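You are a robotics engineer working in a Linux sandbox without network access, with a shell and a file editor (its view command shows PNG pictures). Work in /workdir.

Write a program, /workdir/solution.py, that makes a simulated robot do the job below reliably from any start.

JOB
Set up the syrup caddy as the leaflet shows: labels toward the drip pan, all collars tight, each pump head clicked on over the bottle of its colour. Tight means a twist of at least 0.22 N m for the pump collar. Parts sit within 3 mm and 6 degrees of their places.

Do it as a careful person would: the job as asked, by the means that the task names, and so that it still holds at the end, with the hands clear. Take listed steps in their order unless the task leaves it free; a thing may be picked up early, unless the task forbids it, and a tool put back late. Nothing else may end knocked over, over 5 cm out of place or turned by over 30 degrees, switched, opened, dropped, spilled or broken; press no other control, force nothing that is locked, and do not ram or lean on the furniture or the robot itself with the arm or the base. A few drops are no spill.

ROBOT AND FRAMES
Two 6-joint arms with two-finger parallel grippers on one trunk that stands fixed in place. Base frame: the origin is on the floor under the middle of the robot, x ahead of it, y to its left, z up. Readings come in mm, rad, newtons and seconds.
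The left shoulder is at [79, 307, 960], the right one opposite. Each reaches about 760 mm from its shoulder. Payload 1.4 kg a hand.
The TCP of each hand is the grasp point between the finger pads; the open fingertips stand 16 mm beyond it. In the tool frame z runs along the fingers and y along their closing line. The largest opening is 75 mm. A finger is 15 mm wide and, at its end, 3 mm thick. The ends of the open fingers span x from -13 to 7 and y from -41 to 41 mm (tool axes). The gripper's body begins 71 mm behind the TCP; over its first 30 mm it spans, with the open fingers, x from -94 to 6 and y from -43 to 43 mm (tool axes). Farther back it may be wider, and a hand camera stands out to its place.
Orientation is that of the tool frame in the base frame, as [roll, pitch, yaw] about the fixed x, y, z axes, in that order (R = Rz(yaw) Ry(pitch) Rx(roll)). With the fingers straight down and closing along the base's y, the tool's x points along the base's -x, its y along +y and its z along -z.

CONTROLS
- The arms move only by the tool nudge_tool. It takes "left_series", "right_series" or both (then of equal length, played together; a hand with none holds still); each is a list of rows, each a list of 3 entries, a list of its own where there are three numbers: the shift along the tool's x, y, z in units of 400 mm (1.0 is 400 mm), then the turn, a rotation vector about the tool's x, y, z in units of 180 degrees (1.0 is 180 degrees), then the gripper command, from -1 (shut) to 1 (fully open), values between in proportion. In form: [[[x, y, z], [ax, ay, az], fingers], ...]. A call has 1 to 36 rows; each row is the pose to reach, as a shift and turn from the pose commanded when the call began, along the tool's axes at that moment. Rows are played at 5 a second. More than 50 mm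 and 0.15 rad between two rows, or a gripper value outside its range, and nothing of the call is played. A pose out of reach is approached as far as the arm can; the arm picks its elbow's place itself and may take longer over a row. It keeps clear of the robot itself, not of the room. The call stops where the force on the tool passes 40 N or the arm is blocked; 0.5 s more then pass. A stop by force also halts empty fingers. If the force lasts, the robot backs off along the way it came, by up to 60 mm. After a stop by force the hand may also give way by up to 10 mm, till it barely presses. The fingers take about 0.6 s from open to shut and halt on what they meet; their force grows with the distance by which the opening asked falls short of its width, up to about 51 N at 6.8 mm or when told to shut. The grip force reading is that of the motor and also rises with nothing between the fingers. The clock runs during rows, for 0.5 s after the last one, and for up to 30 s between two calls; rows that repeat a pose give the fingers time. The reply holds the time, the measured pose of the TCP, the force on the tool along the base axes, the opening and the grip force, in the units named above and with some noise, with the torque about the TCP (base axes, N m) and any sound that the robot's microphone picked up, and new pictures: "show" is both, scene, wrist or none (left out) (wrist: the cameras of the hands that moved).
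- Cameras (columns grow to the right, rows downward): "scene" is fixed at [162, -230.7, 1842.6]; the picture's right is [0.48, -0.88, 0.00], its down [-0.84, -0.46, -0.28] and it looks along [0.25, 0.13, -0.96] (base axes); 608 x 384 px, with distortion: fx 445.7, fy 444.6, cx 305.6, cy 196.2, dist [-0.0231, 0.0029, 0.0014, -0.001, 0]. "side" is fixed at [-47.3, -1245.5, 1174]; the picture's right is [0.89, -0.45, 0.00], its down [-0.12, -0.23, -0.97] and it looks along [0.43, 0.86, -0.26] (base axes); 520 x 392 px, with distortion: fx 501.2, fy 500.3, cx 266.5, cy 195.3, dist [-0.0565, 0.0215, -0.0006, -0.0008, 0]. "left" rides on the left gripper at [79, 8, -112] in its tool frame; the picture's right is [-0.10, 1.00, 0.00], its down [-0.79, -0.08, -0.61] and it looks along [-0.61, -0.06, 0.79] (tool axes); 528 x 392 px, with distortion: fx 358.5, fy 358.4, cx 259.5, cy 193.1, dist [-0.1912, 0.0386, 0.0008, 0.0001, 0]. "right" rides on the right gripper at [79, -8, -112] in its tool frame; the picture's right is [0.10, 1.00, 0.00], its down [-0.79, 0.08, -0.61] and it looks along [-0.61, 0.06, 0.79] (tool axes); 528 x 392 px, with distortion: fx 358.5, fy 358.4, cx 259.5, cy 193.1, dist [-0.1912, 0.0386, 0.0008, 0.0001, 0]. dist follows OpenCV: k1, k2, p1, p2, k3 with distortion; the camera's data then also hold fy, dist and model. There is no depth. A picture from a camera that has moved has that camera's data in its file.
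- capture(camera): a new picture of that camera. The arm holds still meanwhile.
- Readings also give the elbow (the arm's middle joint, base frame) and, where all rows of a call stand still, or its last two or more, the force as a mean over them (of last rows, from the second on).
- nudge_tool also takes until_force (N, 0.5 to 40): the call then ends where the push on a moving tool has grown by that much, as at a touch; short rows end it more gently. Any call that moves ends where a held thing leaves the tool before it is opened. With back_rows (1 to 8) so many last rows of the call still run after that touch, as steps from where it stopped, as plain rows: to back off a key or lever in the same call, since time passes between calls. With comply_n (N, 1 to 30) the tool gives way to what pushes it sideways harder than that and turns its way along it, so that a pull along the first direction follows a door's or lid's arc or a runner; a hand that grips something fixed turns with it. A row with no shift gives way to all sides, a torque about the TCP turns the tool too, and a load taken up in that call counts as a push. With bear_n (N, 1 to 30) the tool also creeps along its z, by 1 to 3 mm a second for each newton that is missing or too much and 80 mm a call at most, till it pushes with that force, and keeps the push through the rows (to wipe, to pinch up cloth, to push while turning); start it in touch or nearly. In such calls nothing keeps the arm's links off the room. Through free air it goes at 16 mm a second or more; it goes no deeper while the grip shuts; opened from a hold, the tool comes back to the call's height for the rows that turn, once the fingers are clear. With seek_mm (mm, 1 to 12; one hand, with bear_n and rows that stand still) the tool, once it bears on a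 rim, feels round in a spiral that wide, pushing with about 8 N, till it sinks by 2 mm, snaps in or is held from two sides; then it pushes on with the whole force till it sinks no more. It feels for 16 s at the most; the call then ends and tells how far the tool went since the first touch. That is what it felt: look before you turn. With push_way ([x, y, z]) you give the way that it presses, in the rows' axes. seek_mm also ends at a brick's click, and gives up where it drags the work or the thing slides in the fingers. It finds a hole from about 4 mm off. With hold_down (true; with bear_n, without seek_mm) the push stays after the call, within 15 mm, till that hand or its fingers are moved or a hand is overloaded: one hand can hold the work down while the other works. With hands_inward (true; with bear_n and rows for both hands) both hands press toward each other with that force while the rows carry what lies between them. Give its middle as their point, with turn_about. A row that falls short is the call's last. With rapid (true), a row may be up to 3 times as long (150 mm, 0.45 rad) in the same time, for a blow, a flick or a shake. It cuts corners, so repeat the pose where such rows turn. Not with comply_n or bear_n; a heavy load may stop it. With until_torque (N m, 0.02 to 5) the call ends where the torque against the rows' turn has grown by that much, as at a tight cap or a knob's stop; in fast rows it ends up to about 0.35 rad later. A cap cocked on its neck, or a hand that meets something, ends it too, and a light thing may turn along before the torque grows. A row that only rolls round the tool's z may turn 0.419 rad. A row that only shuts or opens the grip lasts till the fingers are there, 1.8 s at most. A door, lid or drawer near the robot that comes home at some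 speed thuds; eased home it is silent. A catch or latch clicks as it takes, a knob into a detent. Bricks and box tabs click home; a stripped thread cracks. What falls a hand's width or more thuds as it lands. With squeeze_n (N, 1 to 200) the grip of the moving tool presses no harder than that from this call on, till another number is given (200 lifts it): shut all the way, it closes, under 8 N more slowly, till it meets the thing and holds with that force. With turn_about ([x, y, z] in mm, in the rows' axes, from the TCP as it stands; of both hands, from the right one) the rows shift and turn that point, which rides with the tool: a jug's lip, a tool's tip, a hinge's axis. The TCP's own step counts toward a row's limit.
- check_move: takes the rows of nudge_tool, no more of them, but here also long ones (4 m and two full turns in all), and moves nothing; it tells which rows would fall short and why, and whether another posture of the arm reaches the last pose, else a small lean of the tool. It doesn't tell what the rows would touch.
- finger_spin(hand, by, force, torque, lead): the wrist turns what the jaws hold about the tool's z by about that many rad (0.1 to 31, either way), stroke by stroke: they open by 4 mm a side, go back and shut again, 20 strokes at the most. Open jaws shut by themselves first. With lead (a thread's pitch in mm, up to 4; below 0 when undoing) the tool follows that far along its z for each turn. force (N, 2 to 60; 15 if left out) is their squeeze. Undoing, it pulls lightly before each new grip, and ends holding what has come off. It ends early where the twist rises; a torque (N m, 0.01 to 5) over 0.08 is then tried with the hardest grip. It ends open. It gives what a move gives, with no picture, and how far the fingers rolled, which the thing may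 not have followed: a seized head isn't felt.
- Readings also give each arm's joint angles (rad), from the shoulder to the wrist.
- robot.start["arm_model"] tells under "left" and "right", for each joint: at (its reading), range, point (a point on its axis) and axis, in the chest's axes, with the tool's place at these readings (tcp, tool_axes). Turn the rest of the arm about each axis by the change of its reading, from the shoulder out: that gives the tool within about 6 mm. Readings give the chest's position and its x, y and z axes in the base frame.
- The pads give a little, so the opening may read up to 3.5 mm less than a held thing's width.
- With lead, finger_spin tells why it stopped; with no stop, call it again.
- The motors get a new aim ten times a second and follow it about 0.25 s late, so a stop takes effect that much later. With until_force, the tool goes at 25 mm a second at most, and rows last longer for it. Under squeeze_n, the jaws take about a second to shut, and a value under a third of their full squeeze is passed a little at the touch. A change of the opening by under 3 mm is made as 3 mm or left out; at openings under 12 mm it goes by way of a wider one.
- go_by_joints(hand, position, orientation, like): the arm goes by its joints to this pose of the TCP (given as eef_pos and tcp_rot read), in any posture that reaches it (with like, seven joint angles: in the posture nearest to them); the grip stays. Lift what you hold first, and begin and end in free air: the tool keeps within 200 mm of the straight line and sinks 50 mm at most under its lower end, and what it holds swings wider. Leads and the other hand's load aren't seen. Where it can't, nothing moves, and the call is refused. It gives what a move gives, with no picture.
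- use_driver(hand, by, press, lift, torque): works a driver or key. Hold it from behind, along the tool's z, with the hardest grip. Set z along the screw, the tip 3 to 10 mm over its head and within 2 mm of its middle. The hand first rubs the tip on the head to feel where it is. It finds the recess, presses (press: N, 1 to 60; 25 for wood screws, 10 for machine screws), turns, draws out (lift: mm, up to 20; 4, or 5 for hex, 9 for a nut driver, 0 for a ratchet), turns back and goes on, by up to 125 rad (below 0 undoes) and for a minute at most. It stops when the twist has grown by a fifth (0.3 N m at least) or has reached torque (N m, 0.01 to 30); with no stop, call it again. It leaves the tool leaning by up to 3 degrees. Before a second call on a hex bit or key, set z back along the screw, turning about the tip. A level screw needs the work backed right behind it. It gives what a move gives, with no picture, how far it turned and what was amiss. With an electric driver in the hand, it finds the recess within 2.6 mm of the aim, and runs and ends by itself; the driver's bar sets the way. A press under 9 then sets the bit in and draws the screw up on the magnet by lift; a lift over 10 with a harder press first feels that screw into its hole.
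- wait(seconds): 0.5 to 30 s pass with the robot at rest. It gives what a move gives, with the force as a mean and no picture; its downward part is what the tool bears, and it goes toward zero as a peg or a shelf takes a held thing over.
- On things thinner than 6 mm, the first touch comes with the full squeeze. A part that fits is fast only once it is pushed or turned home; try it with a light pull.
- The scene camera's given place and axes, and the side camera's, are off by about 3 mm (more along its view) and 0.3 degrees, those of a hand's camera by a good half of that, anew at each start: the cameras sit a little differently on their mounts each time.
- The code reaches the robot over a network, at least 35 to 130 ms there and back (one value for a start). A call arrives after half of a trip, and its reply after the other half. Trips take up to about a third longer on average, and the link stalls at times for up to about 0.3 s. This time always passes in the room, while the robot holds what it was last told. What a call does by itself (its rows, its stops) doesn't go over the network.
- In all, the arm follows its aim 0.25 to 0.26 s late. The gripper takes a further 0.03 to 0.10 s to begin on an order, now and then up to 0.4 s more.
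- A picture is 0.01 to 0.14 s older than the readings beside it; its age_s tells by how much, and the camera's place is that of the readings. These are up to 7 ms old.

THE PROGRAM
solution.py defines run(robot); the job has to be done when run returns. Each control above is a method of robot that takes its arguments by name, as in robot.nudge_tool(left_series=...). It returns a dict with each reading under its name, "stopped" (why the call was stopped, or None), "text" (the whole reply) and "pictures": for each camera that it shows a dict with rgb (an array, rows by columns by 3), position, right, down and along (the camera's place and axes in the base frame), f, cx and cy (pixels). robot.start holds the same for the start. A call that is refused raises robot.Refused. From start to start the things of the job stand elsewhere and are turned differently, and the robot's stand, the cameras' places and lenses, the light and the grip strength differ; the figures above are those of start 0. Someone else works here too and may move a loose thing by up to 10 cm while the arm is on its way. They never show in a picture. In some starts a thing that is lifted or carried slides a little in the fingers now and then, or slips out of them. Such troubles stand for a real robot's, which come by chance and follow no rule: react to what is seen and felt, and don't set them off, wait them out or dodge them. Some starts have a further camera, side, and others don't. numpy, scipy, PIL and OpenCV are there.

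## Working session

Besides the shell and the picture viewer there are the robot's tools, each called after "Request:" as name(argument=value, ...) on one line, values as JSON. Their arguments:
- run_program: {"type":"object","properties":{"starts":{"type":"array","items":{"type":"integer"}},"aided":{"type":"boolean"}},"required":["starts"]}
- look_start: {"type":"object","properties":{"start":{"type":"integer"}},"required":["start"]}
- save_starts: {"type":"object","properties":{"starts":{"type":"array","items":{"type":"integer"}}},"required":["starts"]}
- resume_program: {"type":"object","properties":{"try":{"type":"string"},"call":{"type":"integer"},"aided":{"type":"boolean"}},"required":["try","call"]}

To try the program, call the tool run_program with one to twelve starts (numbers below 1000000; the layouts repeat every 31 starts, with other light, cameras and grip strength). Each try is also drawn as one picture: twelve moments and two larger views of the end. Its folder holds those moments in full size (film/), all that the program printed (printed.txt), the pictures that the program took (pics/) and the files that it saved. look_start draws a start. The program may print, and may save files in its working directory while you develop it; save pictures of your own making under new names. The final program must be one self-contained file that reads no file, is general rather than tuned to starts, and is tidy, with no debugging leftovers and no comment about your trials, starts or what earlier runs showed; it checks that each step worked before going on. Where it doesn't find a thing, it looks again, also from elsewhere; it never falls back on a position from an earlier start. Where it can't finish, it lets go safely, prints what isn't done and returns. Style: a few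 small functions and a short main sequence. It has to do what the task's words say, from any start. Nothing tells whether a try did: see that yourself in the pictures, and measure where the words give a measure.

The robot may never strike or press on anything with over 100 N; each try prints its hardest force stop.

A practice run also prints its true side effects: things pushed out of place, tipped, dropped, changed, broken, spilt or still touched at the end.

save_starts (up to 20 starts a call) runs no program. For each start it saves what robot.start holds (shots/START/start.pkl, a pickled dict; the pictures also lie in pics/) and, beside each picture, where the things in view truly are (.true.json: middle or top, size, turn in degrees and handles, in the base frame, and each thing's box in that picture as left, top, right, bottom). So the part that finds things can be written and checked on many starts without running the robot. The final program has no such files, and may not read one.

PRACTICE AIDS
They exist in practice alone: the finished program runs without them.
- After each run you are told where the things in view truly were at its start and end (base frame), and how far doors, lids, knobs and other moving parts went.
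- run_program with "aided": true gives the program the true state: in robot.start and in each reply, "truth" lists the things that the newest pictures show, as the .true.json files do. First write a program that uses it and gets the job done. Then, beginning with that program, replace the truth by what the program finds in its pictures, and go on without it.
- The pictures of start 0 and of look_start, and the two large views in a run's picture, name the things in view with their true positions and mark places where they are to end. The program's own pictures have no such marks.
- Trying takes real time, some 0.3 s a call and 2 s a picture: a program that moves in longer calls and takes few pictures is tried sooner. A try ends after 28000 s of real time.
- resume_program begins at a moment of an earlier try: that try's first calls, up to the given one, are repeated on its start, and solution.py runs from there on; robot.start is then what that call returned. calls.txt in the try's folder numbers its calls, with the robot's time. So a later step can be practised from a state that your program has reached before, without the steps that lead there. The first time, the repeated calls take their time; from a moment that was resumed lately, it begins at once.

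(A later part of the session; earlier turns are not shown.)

```bash
cd /workdir && ls && ls src runs && cat runs/013_start28/say.txt | head -150
```

```text
__pycache__
cal009.pkl
common.py
dbg.py
e1.py
e2.py
e3.py
e4.py
e5.py
e6.py
e7.py
e8.py
k0.py
kin.py
lib0.py
load.py
mk.sh
mont.py
pics
runs
shots
solution.py
src
start0
t1.py
t10.py
t11.py
t12.py
t13.py
t14.py
t2.py
t3.py
t4.py
t5.py
t6.py
t7.py
t8.py
t9.py
t9lib.py
view
vis.py
runs:
003_start15
004_start0
005_start10
006_start10
007_start10
008_start10
009_start27
009_start7
009_start9
010_start9
011_start28
012_start28
013_start28

src:
a_geometry.py
b_shapes.py
c_belief.py
d_arm.py
e_plan.py
f_cell.py
g_steps.py
[15 722s] right [ 3.6 -2.3 -2.  -2.9 21.2 36.2]
[23 737s] grip 34.30
[24 741s] s 0 45 yaw 45.6 tip [  0.5   1.  129.1] F [-9.5 -3.2 -5.9] M [  92.9 -268.2  -30.8] [0.0, 0.06, 0.02] 34.30
[25 741s]  collar true [480.0, -169.0, 882.0] z [874.0, 890.0] yaw -5.00 tilt 0 | est-true [ 1.  -0.8  0.4] yaw 4.9 tilt 0.1
[25 741s]  red bottle true [480.0, -169.0, 815.0] z [752.0, 878.0] yaw -101.00 tilt 0 | est-true [ 0.7 -0.8 -1.4] yaw -100.4 tilt 0.4
[25 741s]  caddy true [452.0, -165.0, 761.0] z [740.0, 782.0] yaw -101.00 tilt 0 | est-true [-0.1 -0.1  0.1] yaw -100.6 tilt 0.0
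[26 745s] s 0 35 yaw 35.5 tip [  1.    0.2 129.1] F [-7.8 -2.2 -5.5] M [  65.3 -221.3  -21.9] [-0.07, 0.02, 0.03] 34.30
[27 749s] s 0 25 yaw 25.3 tip [  0.5   0.4 129.1] F [-6.8 -2.5 -5.3] M [  67.2 -195.3   -8.5] [-0.03, 0.08, -0.01] 34.30
[28 753s] s 0 15 yaw 15.4 tip [  0.6   0.2 128.7] F [-2.2 -1.  -3.6] M [ 22.8 -61.6  -6.5] [-0.06, 0.01, 0.02] 34.30
[29 756s] s 0 5 yaw 5.2 tip [  0.6   0.5 128.7] F [ 1.1 -0.4 -2.5] M [ 5.  35.  -1.5] [0.01, -0.01, 0.03] 34.30
[30 760s] s 0 -5 yaw -4.7 tip [  0.   -0.  128.8] F [ 5.2  1.1 -1.2] M [-32.7 152.2 -13.1] [-0.02, 0.05, 0.03] 34.30
[31 764s] s 0 -15 yaw -14.6 tip [  0.5  -0.7 128.7] F [ 5.9  2.1 -0.7] M [-53.2 176.1 -26.1] [-0.02, -0.01, -0.01] 34.30
[32 764s]  collar true [480.0, -170.0, 882.0] z [874.0, 890.0] yaw -65.00 tilt 0 | est-true [1.  0.2 0.4] yaw 4.9 tilt 0.1
[32 764s]  red bottle true [480.0, -170.0, 815.0] z [752.0, 878.0] yaw -103.00 tilt 0 | est-true [ 0.7  0.2 -1.4] yaw -100.4 tilt 0.4
[32 764s]  caddy true [452.0, -165.0, 761.0] z [740.0, 782.0] yaw -101.00 tilt 0 | est-true [-0.1 -0.1  0.1] yaw -100.6 tilt 0.0
[33 768s] s 0 -25 yaw -24.8 tip [  0.2  -0.4 129. ] F [-0.8 -0.8 -3.3] M [ 19.1 -23.4   0.8] [0.01, -0.05, 0.01] 34.30
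[34 772s] s 0 -35 yaw -34.8 tip [ -0.4  -0.7 128.6] F [ 6.5  2.3 -0.6] M [-55.2 190.4 -33.3] [0.0, 0.06, -0.02] 34.30
[35 772s]  collar true [480.0, -170.0, 882.0] z [874.0, 890.0] yaw -85.00 tilt 0 | est-true [1.  0.2 0.4] yaw 4.9 tilt 0.1
[35 772s]  red bottle true [480.0, -170.0, 815.0] z [752.0, 878.0] yaw -103.00 tilt 0 | est-true [ 0.7  0.2 -1.4] yaw -100.4 tilt 0.4
[35 772s]  caddy true [452.0, -165.0, 761.0] z [740.0, 782.0] yaw -101.00 tilt 0 | est-true [-0.1 -0.1  0.1] yaw -100.6 tilt 0.0
[38 776s]  collar true [480.0, -170.0, 882.0] z [874.0, 889.0] yaw -85.00 tilt 0 | est-true [ 1.  -0.3 -1. ] yaw 4.9 tilt 0.1
[38 776s]  pump true [479.0, -170.0, 845.0] z [778.0, 912.0] yaw -76.00 tilt 0 | est-true [ 1.4  0.2 -1. ] yaw -74.1 tilt 0.1
[44 793s] grip 34.00
[45 796s] s 1 45 yaw 45.2 tip [ -1.1  -2.3 127.5] F [-2.9 -0.1 -4. ] M [  9.7 -89.6 -17. ] [-0.05, -0.07, 0.03] 34.00
[46 800s] s 1 35 yaw 35.4 tip [ -0.6  -2.4 127.6] F [-10.3  -1.9  -6.7] M [  68.  -300.9  -33.5] [-0.07, -0.02, 0.05] 34.00
[47 800s]  collar true [481.0, -170.0, 882.0] z [874.0, 890.0] yaw -104.00 tilt 1 | est-true [ 0.  -0.3 -1. ] yaw 4.9 tilt 0.1
[47 800s]  red bottle true [480.0, -170.0, 815.0] z [752.0, 878.0] yaw -103.00 tilt 1 | est-true [ 0.7  0.3 -1.1] yaw -100.6 tilt 0.4
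[47 800s]  caddy true [452.0, -165.0, 761.0] z [740.0, 782.0] yaw -101.00 tilt 0 | est-true [ 0.1  0.3 -0. ] yaw -100.5 tilt 0.0
[48 804s] s 1 25 yaw 25.2 tip [ -1.9  -2.1 127.4] F [-0.2  0.3 -3.4] M [ -7.2 -15.5  -8.5] [-0.09, 0.01, 0.01] 34.00
[49 808s] s 1 15 yaw 15.2 tip [ -1.8  -2.3 127.4] F [-2.5  0.2 -4.3] M [ -2.1 -83.  -11.6] [-0.04, -0.04, 0.03] 34.00
[50 812s] s 1 5 yaw 5.3 tip [ -1.3  -2.9 127.7] F [-5.6 -0.2 -5.1] M [  10.9 -171.2  -12.8] [0.0, -0.07, 0.06] 34.00
[51 816s] s 1 -5 yaw -4.8 tip [ -1.7  -2.4 127.4] F [ 5.7  2.6 -1.2] M [-67.9 159.8 -19.2] [-0.05, 0.06, 0.04] 34.00
[52 820s] s 1 -15 yaw -15.0 tip [ -1.7  -2.1 127.5] F [ 5.8  2.7 -1.3] M [-71.  160.5 -21.3] [-0.07, -0.01, 0.03] 34.00
[53 823s] s 1 -25 yaw -24.9 tip [ -1.8  -2.2 127.5] F [-1.   0.9 -3.5] M [-27.4 -39.2  -8.2] [-0.01, -0.1, 0.07] 34.00
[54 827s] s 1 -35 yaw -34.8 tip [ -1.8  -2.4 127.7] F [ 8.3  4.5 -0.4] M [-114.6  233.4  -46.7] [-0.02, -0.06, 0.02] 34.00
[55 827s]  collar true [479.0, -171.0, 881.0] z [873.0, 889.0] yaw -174.00 tilt 1 | est-true [ 2.   0.7 -0. ] yaw 4.9 tilt 0.1
[55 827s]  red bottle true [480.0, -170.0, 815.0] z [752.0, 878.0] yaw -103.00 tilt 1 | est-true [ 0.7  0.3 -1.1] yaw -100.6 tilt 0.4
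[55 827s]  caddy true [452.0, -165.0, 761.0] z [740.0, 782.0] yaw -101.00 tilt 0 | est-true [ 0.1  0.3 -0. ] yaw -100.5 tilt 0.0
[58 831s]  collar true [480.0, -170.0, 881.0] z [873.0, 889.0] yaw -174.00 tilt 0 | est-true [ 1.1 -0.  -0.5] yaw 4.9 tilt 0.2
[58 831s]  pump true [479.0, -169.0, 845.0] z [778.0, 912.0] yaw -76.00 tilt 0 | est-true [ 1.5 -0.8 -1.1] yaw -74.1 tilt 0.1
[61 842s] grip 34.30
[62 846s] s 2 45 yaw 45.5 tip [ -0.8  -1.5 126.3] F [-0.3  1.2 -3.2] M [-27.4 -13.5 -17.2] [-0.04, -0.11, 0.02] 34.30
[63 849s] s 2 35 yaw 35.1 tip [ -1.3  -1.5 126. ] F [-8.8 -2.4 -6.2] M [  75.8 -259.7  -18.5] [-0.02, -0.08, 0.03] 34.30
[64 853s] s 2 25 yaw 25.3 tip [ -2.3  -1.3 125.6] F [ 3.1  1.2 -2.4] M [-36.2  77.3  -5.7] [-0.06, -0.06, 0.03] 34.30
[65 857s] s 2 15 yaw 15.4 tip [ -2.1  -2.  125.9] F [-0.4  0.9 -3.6] M [-23.1 -24.7 -14.2] [-0.09, -0.06, 0.05] 34.30
[66 861s] s 2 5 yaw 5.1 tip [ -2.   -1.4 126. ] F [ 0.   0.7 -3.3] M [-22.3 -11.4  -8.4] [-0.06, -0.05, 0.0] 34.30
[67 865s] s 2 -5 yaw -4.6 tip [ -2.3  -1.4 126. ] F [-0.6  0.5 -3.5] M [-16.8 -30.9 -10.9] [-0.03, -0.05, 0.05] 34.30
[68 868s] s 2 -15 yaw -14.5 tip [ -2.3  -0.3 125.9] F [ 2.9  1.6 -2.3] M [-48.4  71.9 -20.3] [-0.05, -0.06, 0.01] 34.30
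[69 872s] s 2 -25 yaw -24.6 tip [ -2.1  -0.8 125.8] F [ 9.   4.4 -0.1] M [-116.7  251.5  -44.9] [-0.05, 0.0, 0.03] 34.30
[70 872s]  collar true [480.0, -171.0, 881.0] z [873.0, 889.0] yaw 107.00 tilt 0 | est-true [ 1.1  1.  -0.5] yaw 4.9 tilt 0.2
[70 872s]  red bottle true [480.0, -170.0, 815.0] z [752.0, 878.0] yaw -103.00 tilt 0 | est-true [ 0.7  0.2 -1. ] yaw -100.9 tilt 0.3
[70 872s]  caddy true [452.0, -165.0, 761.0] z [740.0, 782.0] yaw -101.00 tilt 0 | est-true [ 0.1  0.2 -0. ] yaw -100.6 tilt 0.0
[71 876s] s 2 -35 yaw -34.8 tip [ -1.8  -0.  125.7] F [ 3.7  1.6 -1.9] M [-49.1  98.3 -21.1] [-0.02, 0.0, 0.04] 34.30
[74 880s]  collar true [480.0, -170.0, 881.0] z [873.0, 888.0] yaw 97.00 tilt 0 | est-true [ 0.9 -0.2 -1. ] yaw 4.9 tilt 0.4
[74 880s]  pump true [480.0, -170.0, 845.0] z [778.0, 912.0] yaw -76.00 tilt 0 | est-true [ 0.5  0.2 -1.1] yaw -74.1 tilt 0.1
[80 897s] grip 34.30
[81 900s] s 3 45 yaw 45.0 tip [ -0.3  -3.3 124.2] F [-4.   0.1 -4.3] M [   9.9 -115.9  -19.4] [-0.07, -0.04, 0.01] 34.30
[82 904s] s 3 35 yaw 35.0 tip [ -0.9  -2.9 123.6] F [-0.8  0.6 -3.3] M [-11.7 -27.2  -9.6] [-0.12, -0.05, -0.01] 34.30
[83 908s] s 3 25 yaw 25.2 tip [ -1.3  -2.3 123.8] F [-3.7 -0.8 -4.7] M [  27.9 -115.3  -10.1] [-0.09, -0.02, 0.02] 34.30
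[84 912s] s 3 15 yaw 15.3 tip [ -1.9  -2.7 123.3] F [-0.3  0.3 -3.4] M [ -3.2 -18.6  -8.9] [-0.1, -0.05, 0.03] 34.30
[85 916s] s 3 5 yaw 5.1 tip [ -2.1  -2.4 123.5] F [ 2.9  1.5 -2.7] M [-39.8  69.6  -9.8] [-0.07, -0.05, 0.04] 34.30
[86 920s] s 3 -5 yaw -4.6 tip [ -1.8  -2.1 124.1] F [ 2.   1.4 -2.8] M [-35.7  47.3 -15.8] [-0.12, -0.04, 0.04] 34.30
[87 924s] s 3 -15 yaw -14.7 tip [ -2.8  -1.7 123.9] F [ 4.2  1.8 -1.9] M [-48.2 109.1 -18.4] [-0.02, -0.05, 0.01] 34.30
[88 928s] s 3 -25 yaw -24.8 tip [ -2.8  -1.6 124.1] F [ 9.4  4.4 -0.3] M [-114.3  258.9  -41.5] [-0.05, -0.06, 0.07] 34.30
[89 928s]  collar true [479.0, -171.0, 881.0] z [872.0, 889.0] yaw 18.00 tilt 1 | est-true [ 1.9  0.8 -1. ] yaw 4.9 tilt 0.4
[89 928s]  red bottle true [480.0, -171.0, 815.0] z [752.0, 879.0] yaw -102.00 tilt 1 | est-true [ 0.8  1.2 -0.9] yaw -101.0 tilt 0.2
[89 928s]  caddy true [452.0, -165.0, 761.0] z [740.0, 782.0] yaw -101.00 tilt 0 | est-true [ 0.1  0.3 -0. ] yaw -100.6 tilt 0.0
[90 931s] s 3 -35 yaw -34.7 tip [ -2.3  -1.4 124.1] F [ 3.2  2.2 -2.2] M [-61.4  82.6 -25.4] [0.02, -0.04, 0.05] 34.30
[91 931s]  collar true [480.0, -171.0, 880.0] z [872.0, 888.0] yaw 8.00 tilt 1 | est-true [ 0.9  0.8 -0. ] yaw 4.9 tilt 0.4
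[91 931s]  red bottle true [480.0, -170.0, 815.0] z [752.0, 878.0] yaw -102.00 tilt 1 | est-true [ 0.8  0.2 -0.9] yaw -101.0 tilt 0.2
[91 931s]  caddy true [452.0, -165.0, 761.0] z [740.0, 782.0] yaw -101.00 tilt 0 | est-true [ 0.1  0.3 -0. ] yaw -100.6 tilt 0.0
[94 935s]  collar true [480.0, -170.0, 880.0] z [872.0, 888.0] yaw 8.00 tilt 0 | est-true [ 0.9 -0.1 -0.5] yaw 4.9 tilt 0.5
[94 935s]  pump true [479.0, -170.0, 845.0] z [778.0, 912.0] yaw -78.00 tilt 0 | est-true [ 1.5  0.1 -1.1] yaw -74.1 tilt 0.2
[97 946s] grip 34.30
[98 950s] s 4 45 yaw 45.2 tip [ -0.6  -3.2 125. ] F [-2.2  0.6 -3.8] M [ -5.8 -67.  -18.5] [-0.08, -0.01, 0.04] 34.30
[99 954s] s 4 35 yaw 35.0 tip [ -1.2  -3.4 124.4] F [-0.2  1.1 -3.2] M [-21.9 -11.2 -10.4] [-0.17, -0.07, 0.02] 34.30
[100 958s] s 4 25 yaw 25.3 tip [ -1.5  -2.4 124.4] F [ 0.6  0.7 -3.2] M [-15.5   7.2 -10.1] [-0.06, -0.03, 0.03] 34.30
[101 961s] s 4 15 yaw 15.3 tip [ -1.5  -2.8 124.2] F [-0.6  0.6 -3.6] M [-11.  -26.6 -11.3] [-0.1, -0.08, 0.04] 34.30
[102 965s] s 4 5 yaw 5.4 tip [ -1.5  -2.7 124.7] F [ 1.7  1.9 -2.9] M [-46.4  40.5 -17.4] [-0.05, -0.07, 0.02] 34.30
[103 969s] s 4 -5 yaw -4.6 tip [ -2.2  -1.  124.9] F [ 5.6  1.9 -1.5] M [-52.3 152.5 -17.8] [-0.08, -0.03, 0.03] 34.30
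[104 973s] s 4 -15 yaw -14.7 tip [ -2.1  -1.9 125. ] F [ 2.9  1.8 -2.3] M [-49.   75.3 -19. ] [0.0, -0.06, 0.01] 34.30
[105 977s] s 4 -25 yaw -24.7 tip [ -2.7  -1.6 124.8] F [ 5.7  3.  -1.3] M [-79.3 155.1 -31.7] [-0.06, -0.02, -0.02] 34.30
[106 977s]  collar true [480.0, -171.0, 880.0] z [872.0, 888.0] yaw -69.00 tilt 1 | est-true [ 0.9  0.9 -0.5] yaw 4.9 tilt 0.5
[106 977s]  red bottle true [480.0, -170.0, 815.0] z [752.0, 879.0] yaw -102.00 tilt 1 | est-true [ 0.8  0.1 -0.9] yaw -101.2 tilt 0.1
[106 977s]  caddy true [452.0, -165.0, 761.0] z [740.0, 782.0] yaw -101.00 tilt 0 | est-true [ 0.2  0.3 -0. ] yaw -100.6 tilt 0.0
[107 981s] s 4 -35 yaw -34.8 tip [ -2.7  -1.  124.5] F [ 3.5  1.9 -2. ] M [-55.2  90.8 -21.5] [-0.04, -0.06, 0.06] 34.30
[110 984s]  collar true [480.0, -170.0, 880.0] z [872.0, 887.0] yaw -79.00 tilt 0 | est-true [ 0.9 -0.2 -0.9] yaw 5.0 tilt 0.6
[110 984s]  pump true [480.0, -170.0, 845.0] z [778.0, 912.0] yaw -75.00 tilt 0 | est-true [ 0.5  0.1 -1.1] yaw -74.1 tilt 0.2
[114 997s] grip 34.30
[115 1001s] s 5 45 yaw 45.5 tip [  1.   -1.4 122.4] F [-4.   0.4 -3.7] M [  -4.3 -105.4  -26.4] [-0.06, -0.02, 0.02] 34.30
[116 1001s]  collar true [482.0, -171.0, 880.0] z [872.0, 889.0] yaw -88.00 tilt 1 | est-true [-1.1  0.8 -0.9] yaw 5.0 tilt 0.6
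[116 1001s]  red bottle true [481.0, -171.0, 816.0] z [752.0, 879.0] yaw -102.00 tilt 1 | est-true [-0.2  1.1 -1.9] yaw -101.4 tilt 0.1
[116 1001s]  caddy true [452.0, -165.0, 761.0] z [740.0, 782.0] yaw -101.00 tilt 0 | est-true [ 0.2  0.4 -0. ] yaw -100.6 tilt 0.0
[117 1005s] s 5 35 yaw 35.3 tip [  1.5  -2.5 122.3] F [-10.1  -1.9  -6.1] M [  67.8 -282.3  -28.9] [-0.06, -0.04, 0.0] 34.30
[118 1005s]  collar true [482.0, -171.0, 880.0] z [872.0, 888.0] yaw -98.00 tilt 1 | est-true [-1.1  0.8 -0.9] yaw 5.0 tilt 0.6
[118 1005s]  red bottle true [481.0, -170.0, 815.0] z [752.0, 879.0] yaw -102.00 tilt 1 | est-true [-0.2  0.1 -0.9] yaw -101.4 tilt 0.1
[118 1005s]  caddy true [452.0, -165.0, 761.0] z [740.0, 782.0] yaw -101.00 tilt 0 | est-true [ 0.2  0.4 -0. ] yaw -100.6 tilt 0.0
[119 1009s] s 5 25 yaw 25.3 tip [  0.5  -2.5 121.9] F [-4.3 -0.3 -4.2] M [  16.4 -120.1  -16.2] [-0.07, -0.05, 0.05] 34.30
[120 1013s] s 5 15 yaw 15.5 tip [  0.5  -2.8 122. ] F [-4.9 -0.3 -4.7] M [  17.1 -139.6  -17.5] [-0.12, -0.01, 0.06] 34.30
[121 1017s] s 5 5 yaw 5.3 tip [ -0.2  -3.1 121.9] F [-1.3  0.6 -3.4] M [ -9.7 -38.  -11.4] [-0.06, -0.06, 0.01] 34.30
[122 1020s] s 5 -5 yaw -4.7 tip [ -0.6  -2.8 122.3] F [ 2.2  1.9 -2.5] M [-46.3  59.5 -17.7] [-0.03, -0.06, 0.0] 34.30
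[123 1024s] s 5 -15 yaw -14.7 tip [ -1.2  -2.3 122.3] F [ 6.9  3.3 -0.8] M [-83.5 194.8 -31.1] [-0.08, 0.0, 0.05] 34.30
[124 1024s]  collar true [479.0, -172.0, 880.0] z [871.0, 888.0] yaw -148.00 tilt 1 | est-true [ 1.9  1.8 -0.9] yaw 5.0 tilt 0.6
[124 1024s]  red bottle true [480.0, -171.0, 815.0] z [752.0, 879.0] yaw -102.00 tilt 1 | est-true [ 0.8  1.1 -0.9] yaw -101.4 tilt 0.1
[124 1024s]  caddy true [452.0, -165.0, 761.0] z [740.0, 782.0] yaw -101.00 tilt 0 | est-true [ 0.2  0.4 -0. ] yaw -100.6 tilt 0.0
[125 1028s] s 5 -25 yaw -24.5 tip [ -1.5  -2.5 122.3] F [ 8.4  4.3 -0.4] M [-106.   237.   -45.9] [0.01, 0.03, 0.06] 34.30
[126 1028s]  collar true [479.0, -172.0, 880.0] z [871.0, 888.0] yaw -157.00 tilt 1 | est-true [ 1.9  1.8 -0.9] yaw 5.0 tilt 0.6
[126 1028s]  red bottle true [479.0, -171.0, 815.0] z [752.0, 879.0] yaw -102.00 tilt 1 | est-true [ 1.8  1.1 -0.9] yaw -101.4 tilt 0.1
[126 1028s]  caddy true [452.0, -165.0, 761.0] z [740.0, 782.0] yaw -101.00 tilt 0 | est-true [ 0.2  0.4 -0. ] yaw -100.6 tilt 0.0
[127 1032s] s 5 -35 yaw -34.6 tip [ -1.5  -2.1 122.3] F [ 8.1  4.4 -0.4] M [-111.8  226.2  -49.1] [-0.07, -0.03, 0.04] 34.30
[128 1032s]  collar true [479.0, -172.0, 880.0] z [871.0, 888.0] yaw -168.00 tilt 1 | est-true [ 1.9  1.8 -0.9] yaw 5.0 tilt 0.6
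[128 1032s]  red bottle true [479.0, -171.0, 815.0] z [752.0, 879.0] yaw -102.00 tilt 1 | est-true [ 1.8  1.1 -0.9] yaw -101.4 tilt 0.1
[128 1032s]  caddy true [452.0, -165.0, 761.0] z [740.0, 782.0] yaw -101.00 tilt 0 | est-true [ 0.2  0.4 -0. ] yaw -100.6 tilt 0.0
[131 1036s]  collar true [480.0, -169.0, 879.0] z [871.0, 887.0] yaw -167.00 tilt 0 | est-true [ 1.1 -0.9 -0.3] yaw 4.9 tilt 0.6
[131 1036s]  pump true [480.0, -170.0, 845.0] z [778.0, 912.0] yaw -73.00 tilt 0 | est-true [ 0.5  0.1 -1.1] yaw -74.1 tilt 0.2
[134 1047s] grip 34.30
[135 1051s] s 6 45 yaw 45.5 tip [  0.3  -1.4 123.7] F [-4.9  0.4 -4.1] M [   0.3 -137.6  -30.2] [0.01, -0.04, 0.04] 34.30
[136 1051s]  collar true [483.0, -170.0, 880.0] z [871.0, 888.0] yaw -176.00 tilt 2 | est-true [-1.9  0.1 -1.3] yaw 4.9 tilt 0.6
[136 1051s]  red bottle true [481.0, -170.0, 816.0] z [752.0, 879.0] yaw -102.00 tilt 2 | est-true [-0.2  0.1 -1.9] yaw -101.3 tilt 0.1
[136 1051s]  caddy true [452.0, -165.0, 761.0] z [740.0, 782.0] yaw -101.00 tilt 0 | est-true [ 0.2  0.4 -0.1] yaw -100.6 tilt 0.0
[137 1055s] s 6 35 yaw 35.2 tip [  1.1  -2.9 123.7] F [-7.5 -0.2 -5.4] M [  21.9 -213.3  -31.2] [-0.05, -0.01, 0.07] 34.30
[138 1055s]  collar true [483.0, -170.0, 880.0] z [871.0, 888.0] yaw 174.00 tilt 2 | est-true [-1.9  0.1 -1.3] yaw 4.9 tilt 0.6
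[138 1055s]  red bottle true [481.0, -170.0, 816.0] z [752.0, 879.0] yaw -102.00 tilt 2 | est-true [-0.2  0.1 -1.9] yaw -101.3 tilt 0.1
[138 1055s]  caddy true [452.0, -165.0, 761.0] z [740.0, 782.0] yaw -101.00 tilt 0 | est-true [ 0.2  0.4 -0.1] yaw -100.6 tilt 0.0
[139 1059s] s 6 25 yaw 25.4 tip [  0.7  -2.9 123.9] F [-5.8  0.3 -5. ] M [   3.9 -167.8  -27.8] [-0.06, -0.03, 0.05] 34.30
[140 1059s]  collar true [483.0, -171.0, 880.0] z [871.0, 888.0] yaw 165.00 tilt 2 | est-true [-1.9  1.1 -1.3] yaw 4.9 tilt 0.6
[140 1059s]  red bottle true [481.0, -170.0, 816.0] z [752.0, 879.0] yaw -102.00 tilt 2 | est-true [-0.2  0.1 -1.9] yaw -101.3 tilt 0.1
[140 1059s]  caddy true [452.0, -165.0, 761.0] z [740.0, 782.0] yaw -101.00 tilt 0 | est-true [ 0.2  0.4 -0.1] yaw -100.6 tilt 0.0
[141 1063s] s 6 15 yaw 15.2 tip [  0.4  -2.4 123.5] F [-1.3  0.5 -3.3] M [-10.  -36.2 -11.1] [-0.1, -0.05, 0.07] 34.30
[142 1066s] s 6 5 yaw 5.4 tip [  0.3  -2.8 123.6] F [ 1.4  1.7 -2.7] M [-40.6  40.7 -17. ] [-0.11, -0.05, 0.01] 34.30
[143 1070s] s 6 -5 yaw -4.6 tip [ -0.4  -2.9 124.1] F [ 6.4  3.5 -1.1] M [-86.8 181.5 -28.1] [-0.07, -0.09, 0.06] 34.30
[144 1070s]  collar true [482.0, -172.0, 880.0] z [871.0, 888.0] yaw 135.00 tilt 2 | est-true [-0.9  2.1 -1.3] yaw 4.9 tilt 0.6
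[144 1070s]  red bottle true [481.0, -171.0, 816.0] z [752.0, 880.0] yaw -102.00 tilt 2 | est-true [-0.2  1.1 -1.9] yaw -101.3 tilt 0.1
[144 1070s]  caddy true [452.0, -165.0, 761.0] z [740.0, 782.0] yaw -101.00 tilt 0 | est-true [ 0.2  0.4 -0.1] yaw -100.6 tilt 0.0
[145 1074s] s 6 -15 yaw -15.0 tip [ -1.7  -2.5 124.1] F [ 1.7  1.4 -2.7] M [-34.8  40.6 -10.9] [-0.03, -0.02, 0.03] 34.30
[146 1078s] s 6 -25 yaw -24.6 tip [ -2.5  -2.3 123.6] F [ 3.   1.9 -2.1] M [-45.8  75.9 -22. ] [-0.08, -0.06, -0.02] 34.30
[147 1082s] s 6 -35 yaw -34.5 tip [ -2.2  -2.3 123.2] F [ 0.8  1.7 -2.8] M [-43.4  15.3 -21.1] [-0.01, -0.09, 0.05] 34.30
[150 1086s]  collar true [480.0, -170.0, 879.0] z [871.0, 887.0] yaw 105.00 tilt 0 | est-true [ 0.9 -0.2 -0.8] yaw 4.9 tilt 0.5
[150 1086s]  pump true [480.0, -171.0, 845.0] z [778.0, 912.0] yaw -73.00 tilt 0 | est-true [ 0.5  1.1 -1.1] yaw -74.1 tilt 0.2
[153 1096s] grip 34.70
[154 1100s] s 7 45 yaw 45.0 tip [  0.7  -3.1 123.5] F [-1.4  0.5 -2.9] M [ -7.8 -35.9 -10.1] [-0.08, -0.1, 0.05] 34.70
[155 1104s] s 7 35 yaw 35.5 tip [ -0.2  -2.2 123.1] F [-5.2 -0.3 -4.6] M [  16.8 -150.2  -26.3] [-0.06, -0.04, 0.05] 34.30
[156 1104s]  collar true [481.0, -171.0, 879.0] z [871.0, 887.0] yaw 88.00 tilt 1 | est-true [-0.1  0.8 -0.8] yaw 4.9 tilt 0.5
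[156 1104s]  red bottle true [480.0, -171.0, 815.0] z [752.0, 879.0] yaw -102.00 tilt 1 | est-true [ 0.8  1.1 -0.9] yaw -101.5 tilt 0.1
[156 1104s]  caddy true [452.0, -165.0, 761.0] z [740.0, 782.0] yaw -101.00 tilt 0 | est-true [ 0.2  0.4 -0.1] yaw -100.6 tilt 0.0
[157 1108s] s 7 25 yaw 25.4 tip [ -0.1  -3.  123. ] F [-5.2  0.  -4.8] M [   9.7 -152.7  -23.3] [-0.13, -0.07, 0.01] 34.30
[158 1112s] s 7 15 yaw 15.4 tip [ -0.4  -2.5 123.3] F [-2.2  0.5 -4. ] M [ -7.2 -69.  -16.2] [-0.08, -0.02, 0.04] 34.30
[159 1116s] s 7 5 yaw 5.4 tip [ -0.4  -2.8 123.7] F [-1.9  1.  -3.8] M [-21.9 -57.7 -16.7] [-0.04, -0.06, 0.04] 34.30
[160 1120s] s 7 -5 yaw -4.6 tip [ -1.   -2.4 123.7] F [ 0.2  1.8 -2.9] M [-47.8   1.2 -18.9] [-0.03, -0.06, 0.02] 34.30
[161 1123s] s 7 -15 yaw -14.8 tip [ -1.4  -2.3 123.4] F [ 4.1  2.5 -1.7] M [-66.7 113.6 -22.2] [0.0, -0.03, 0.03] 34.30
```

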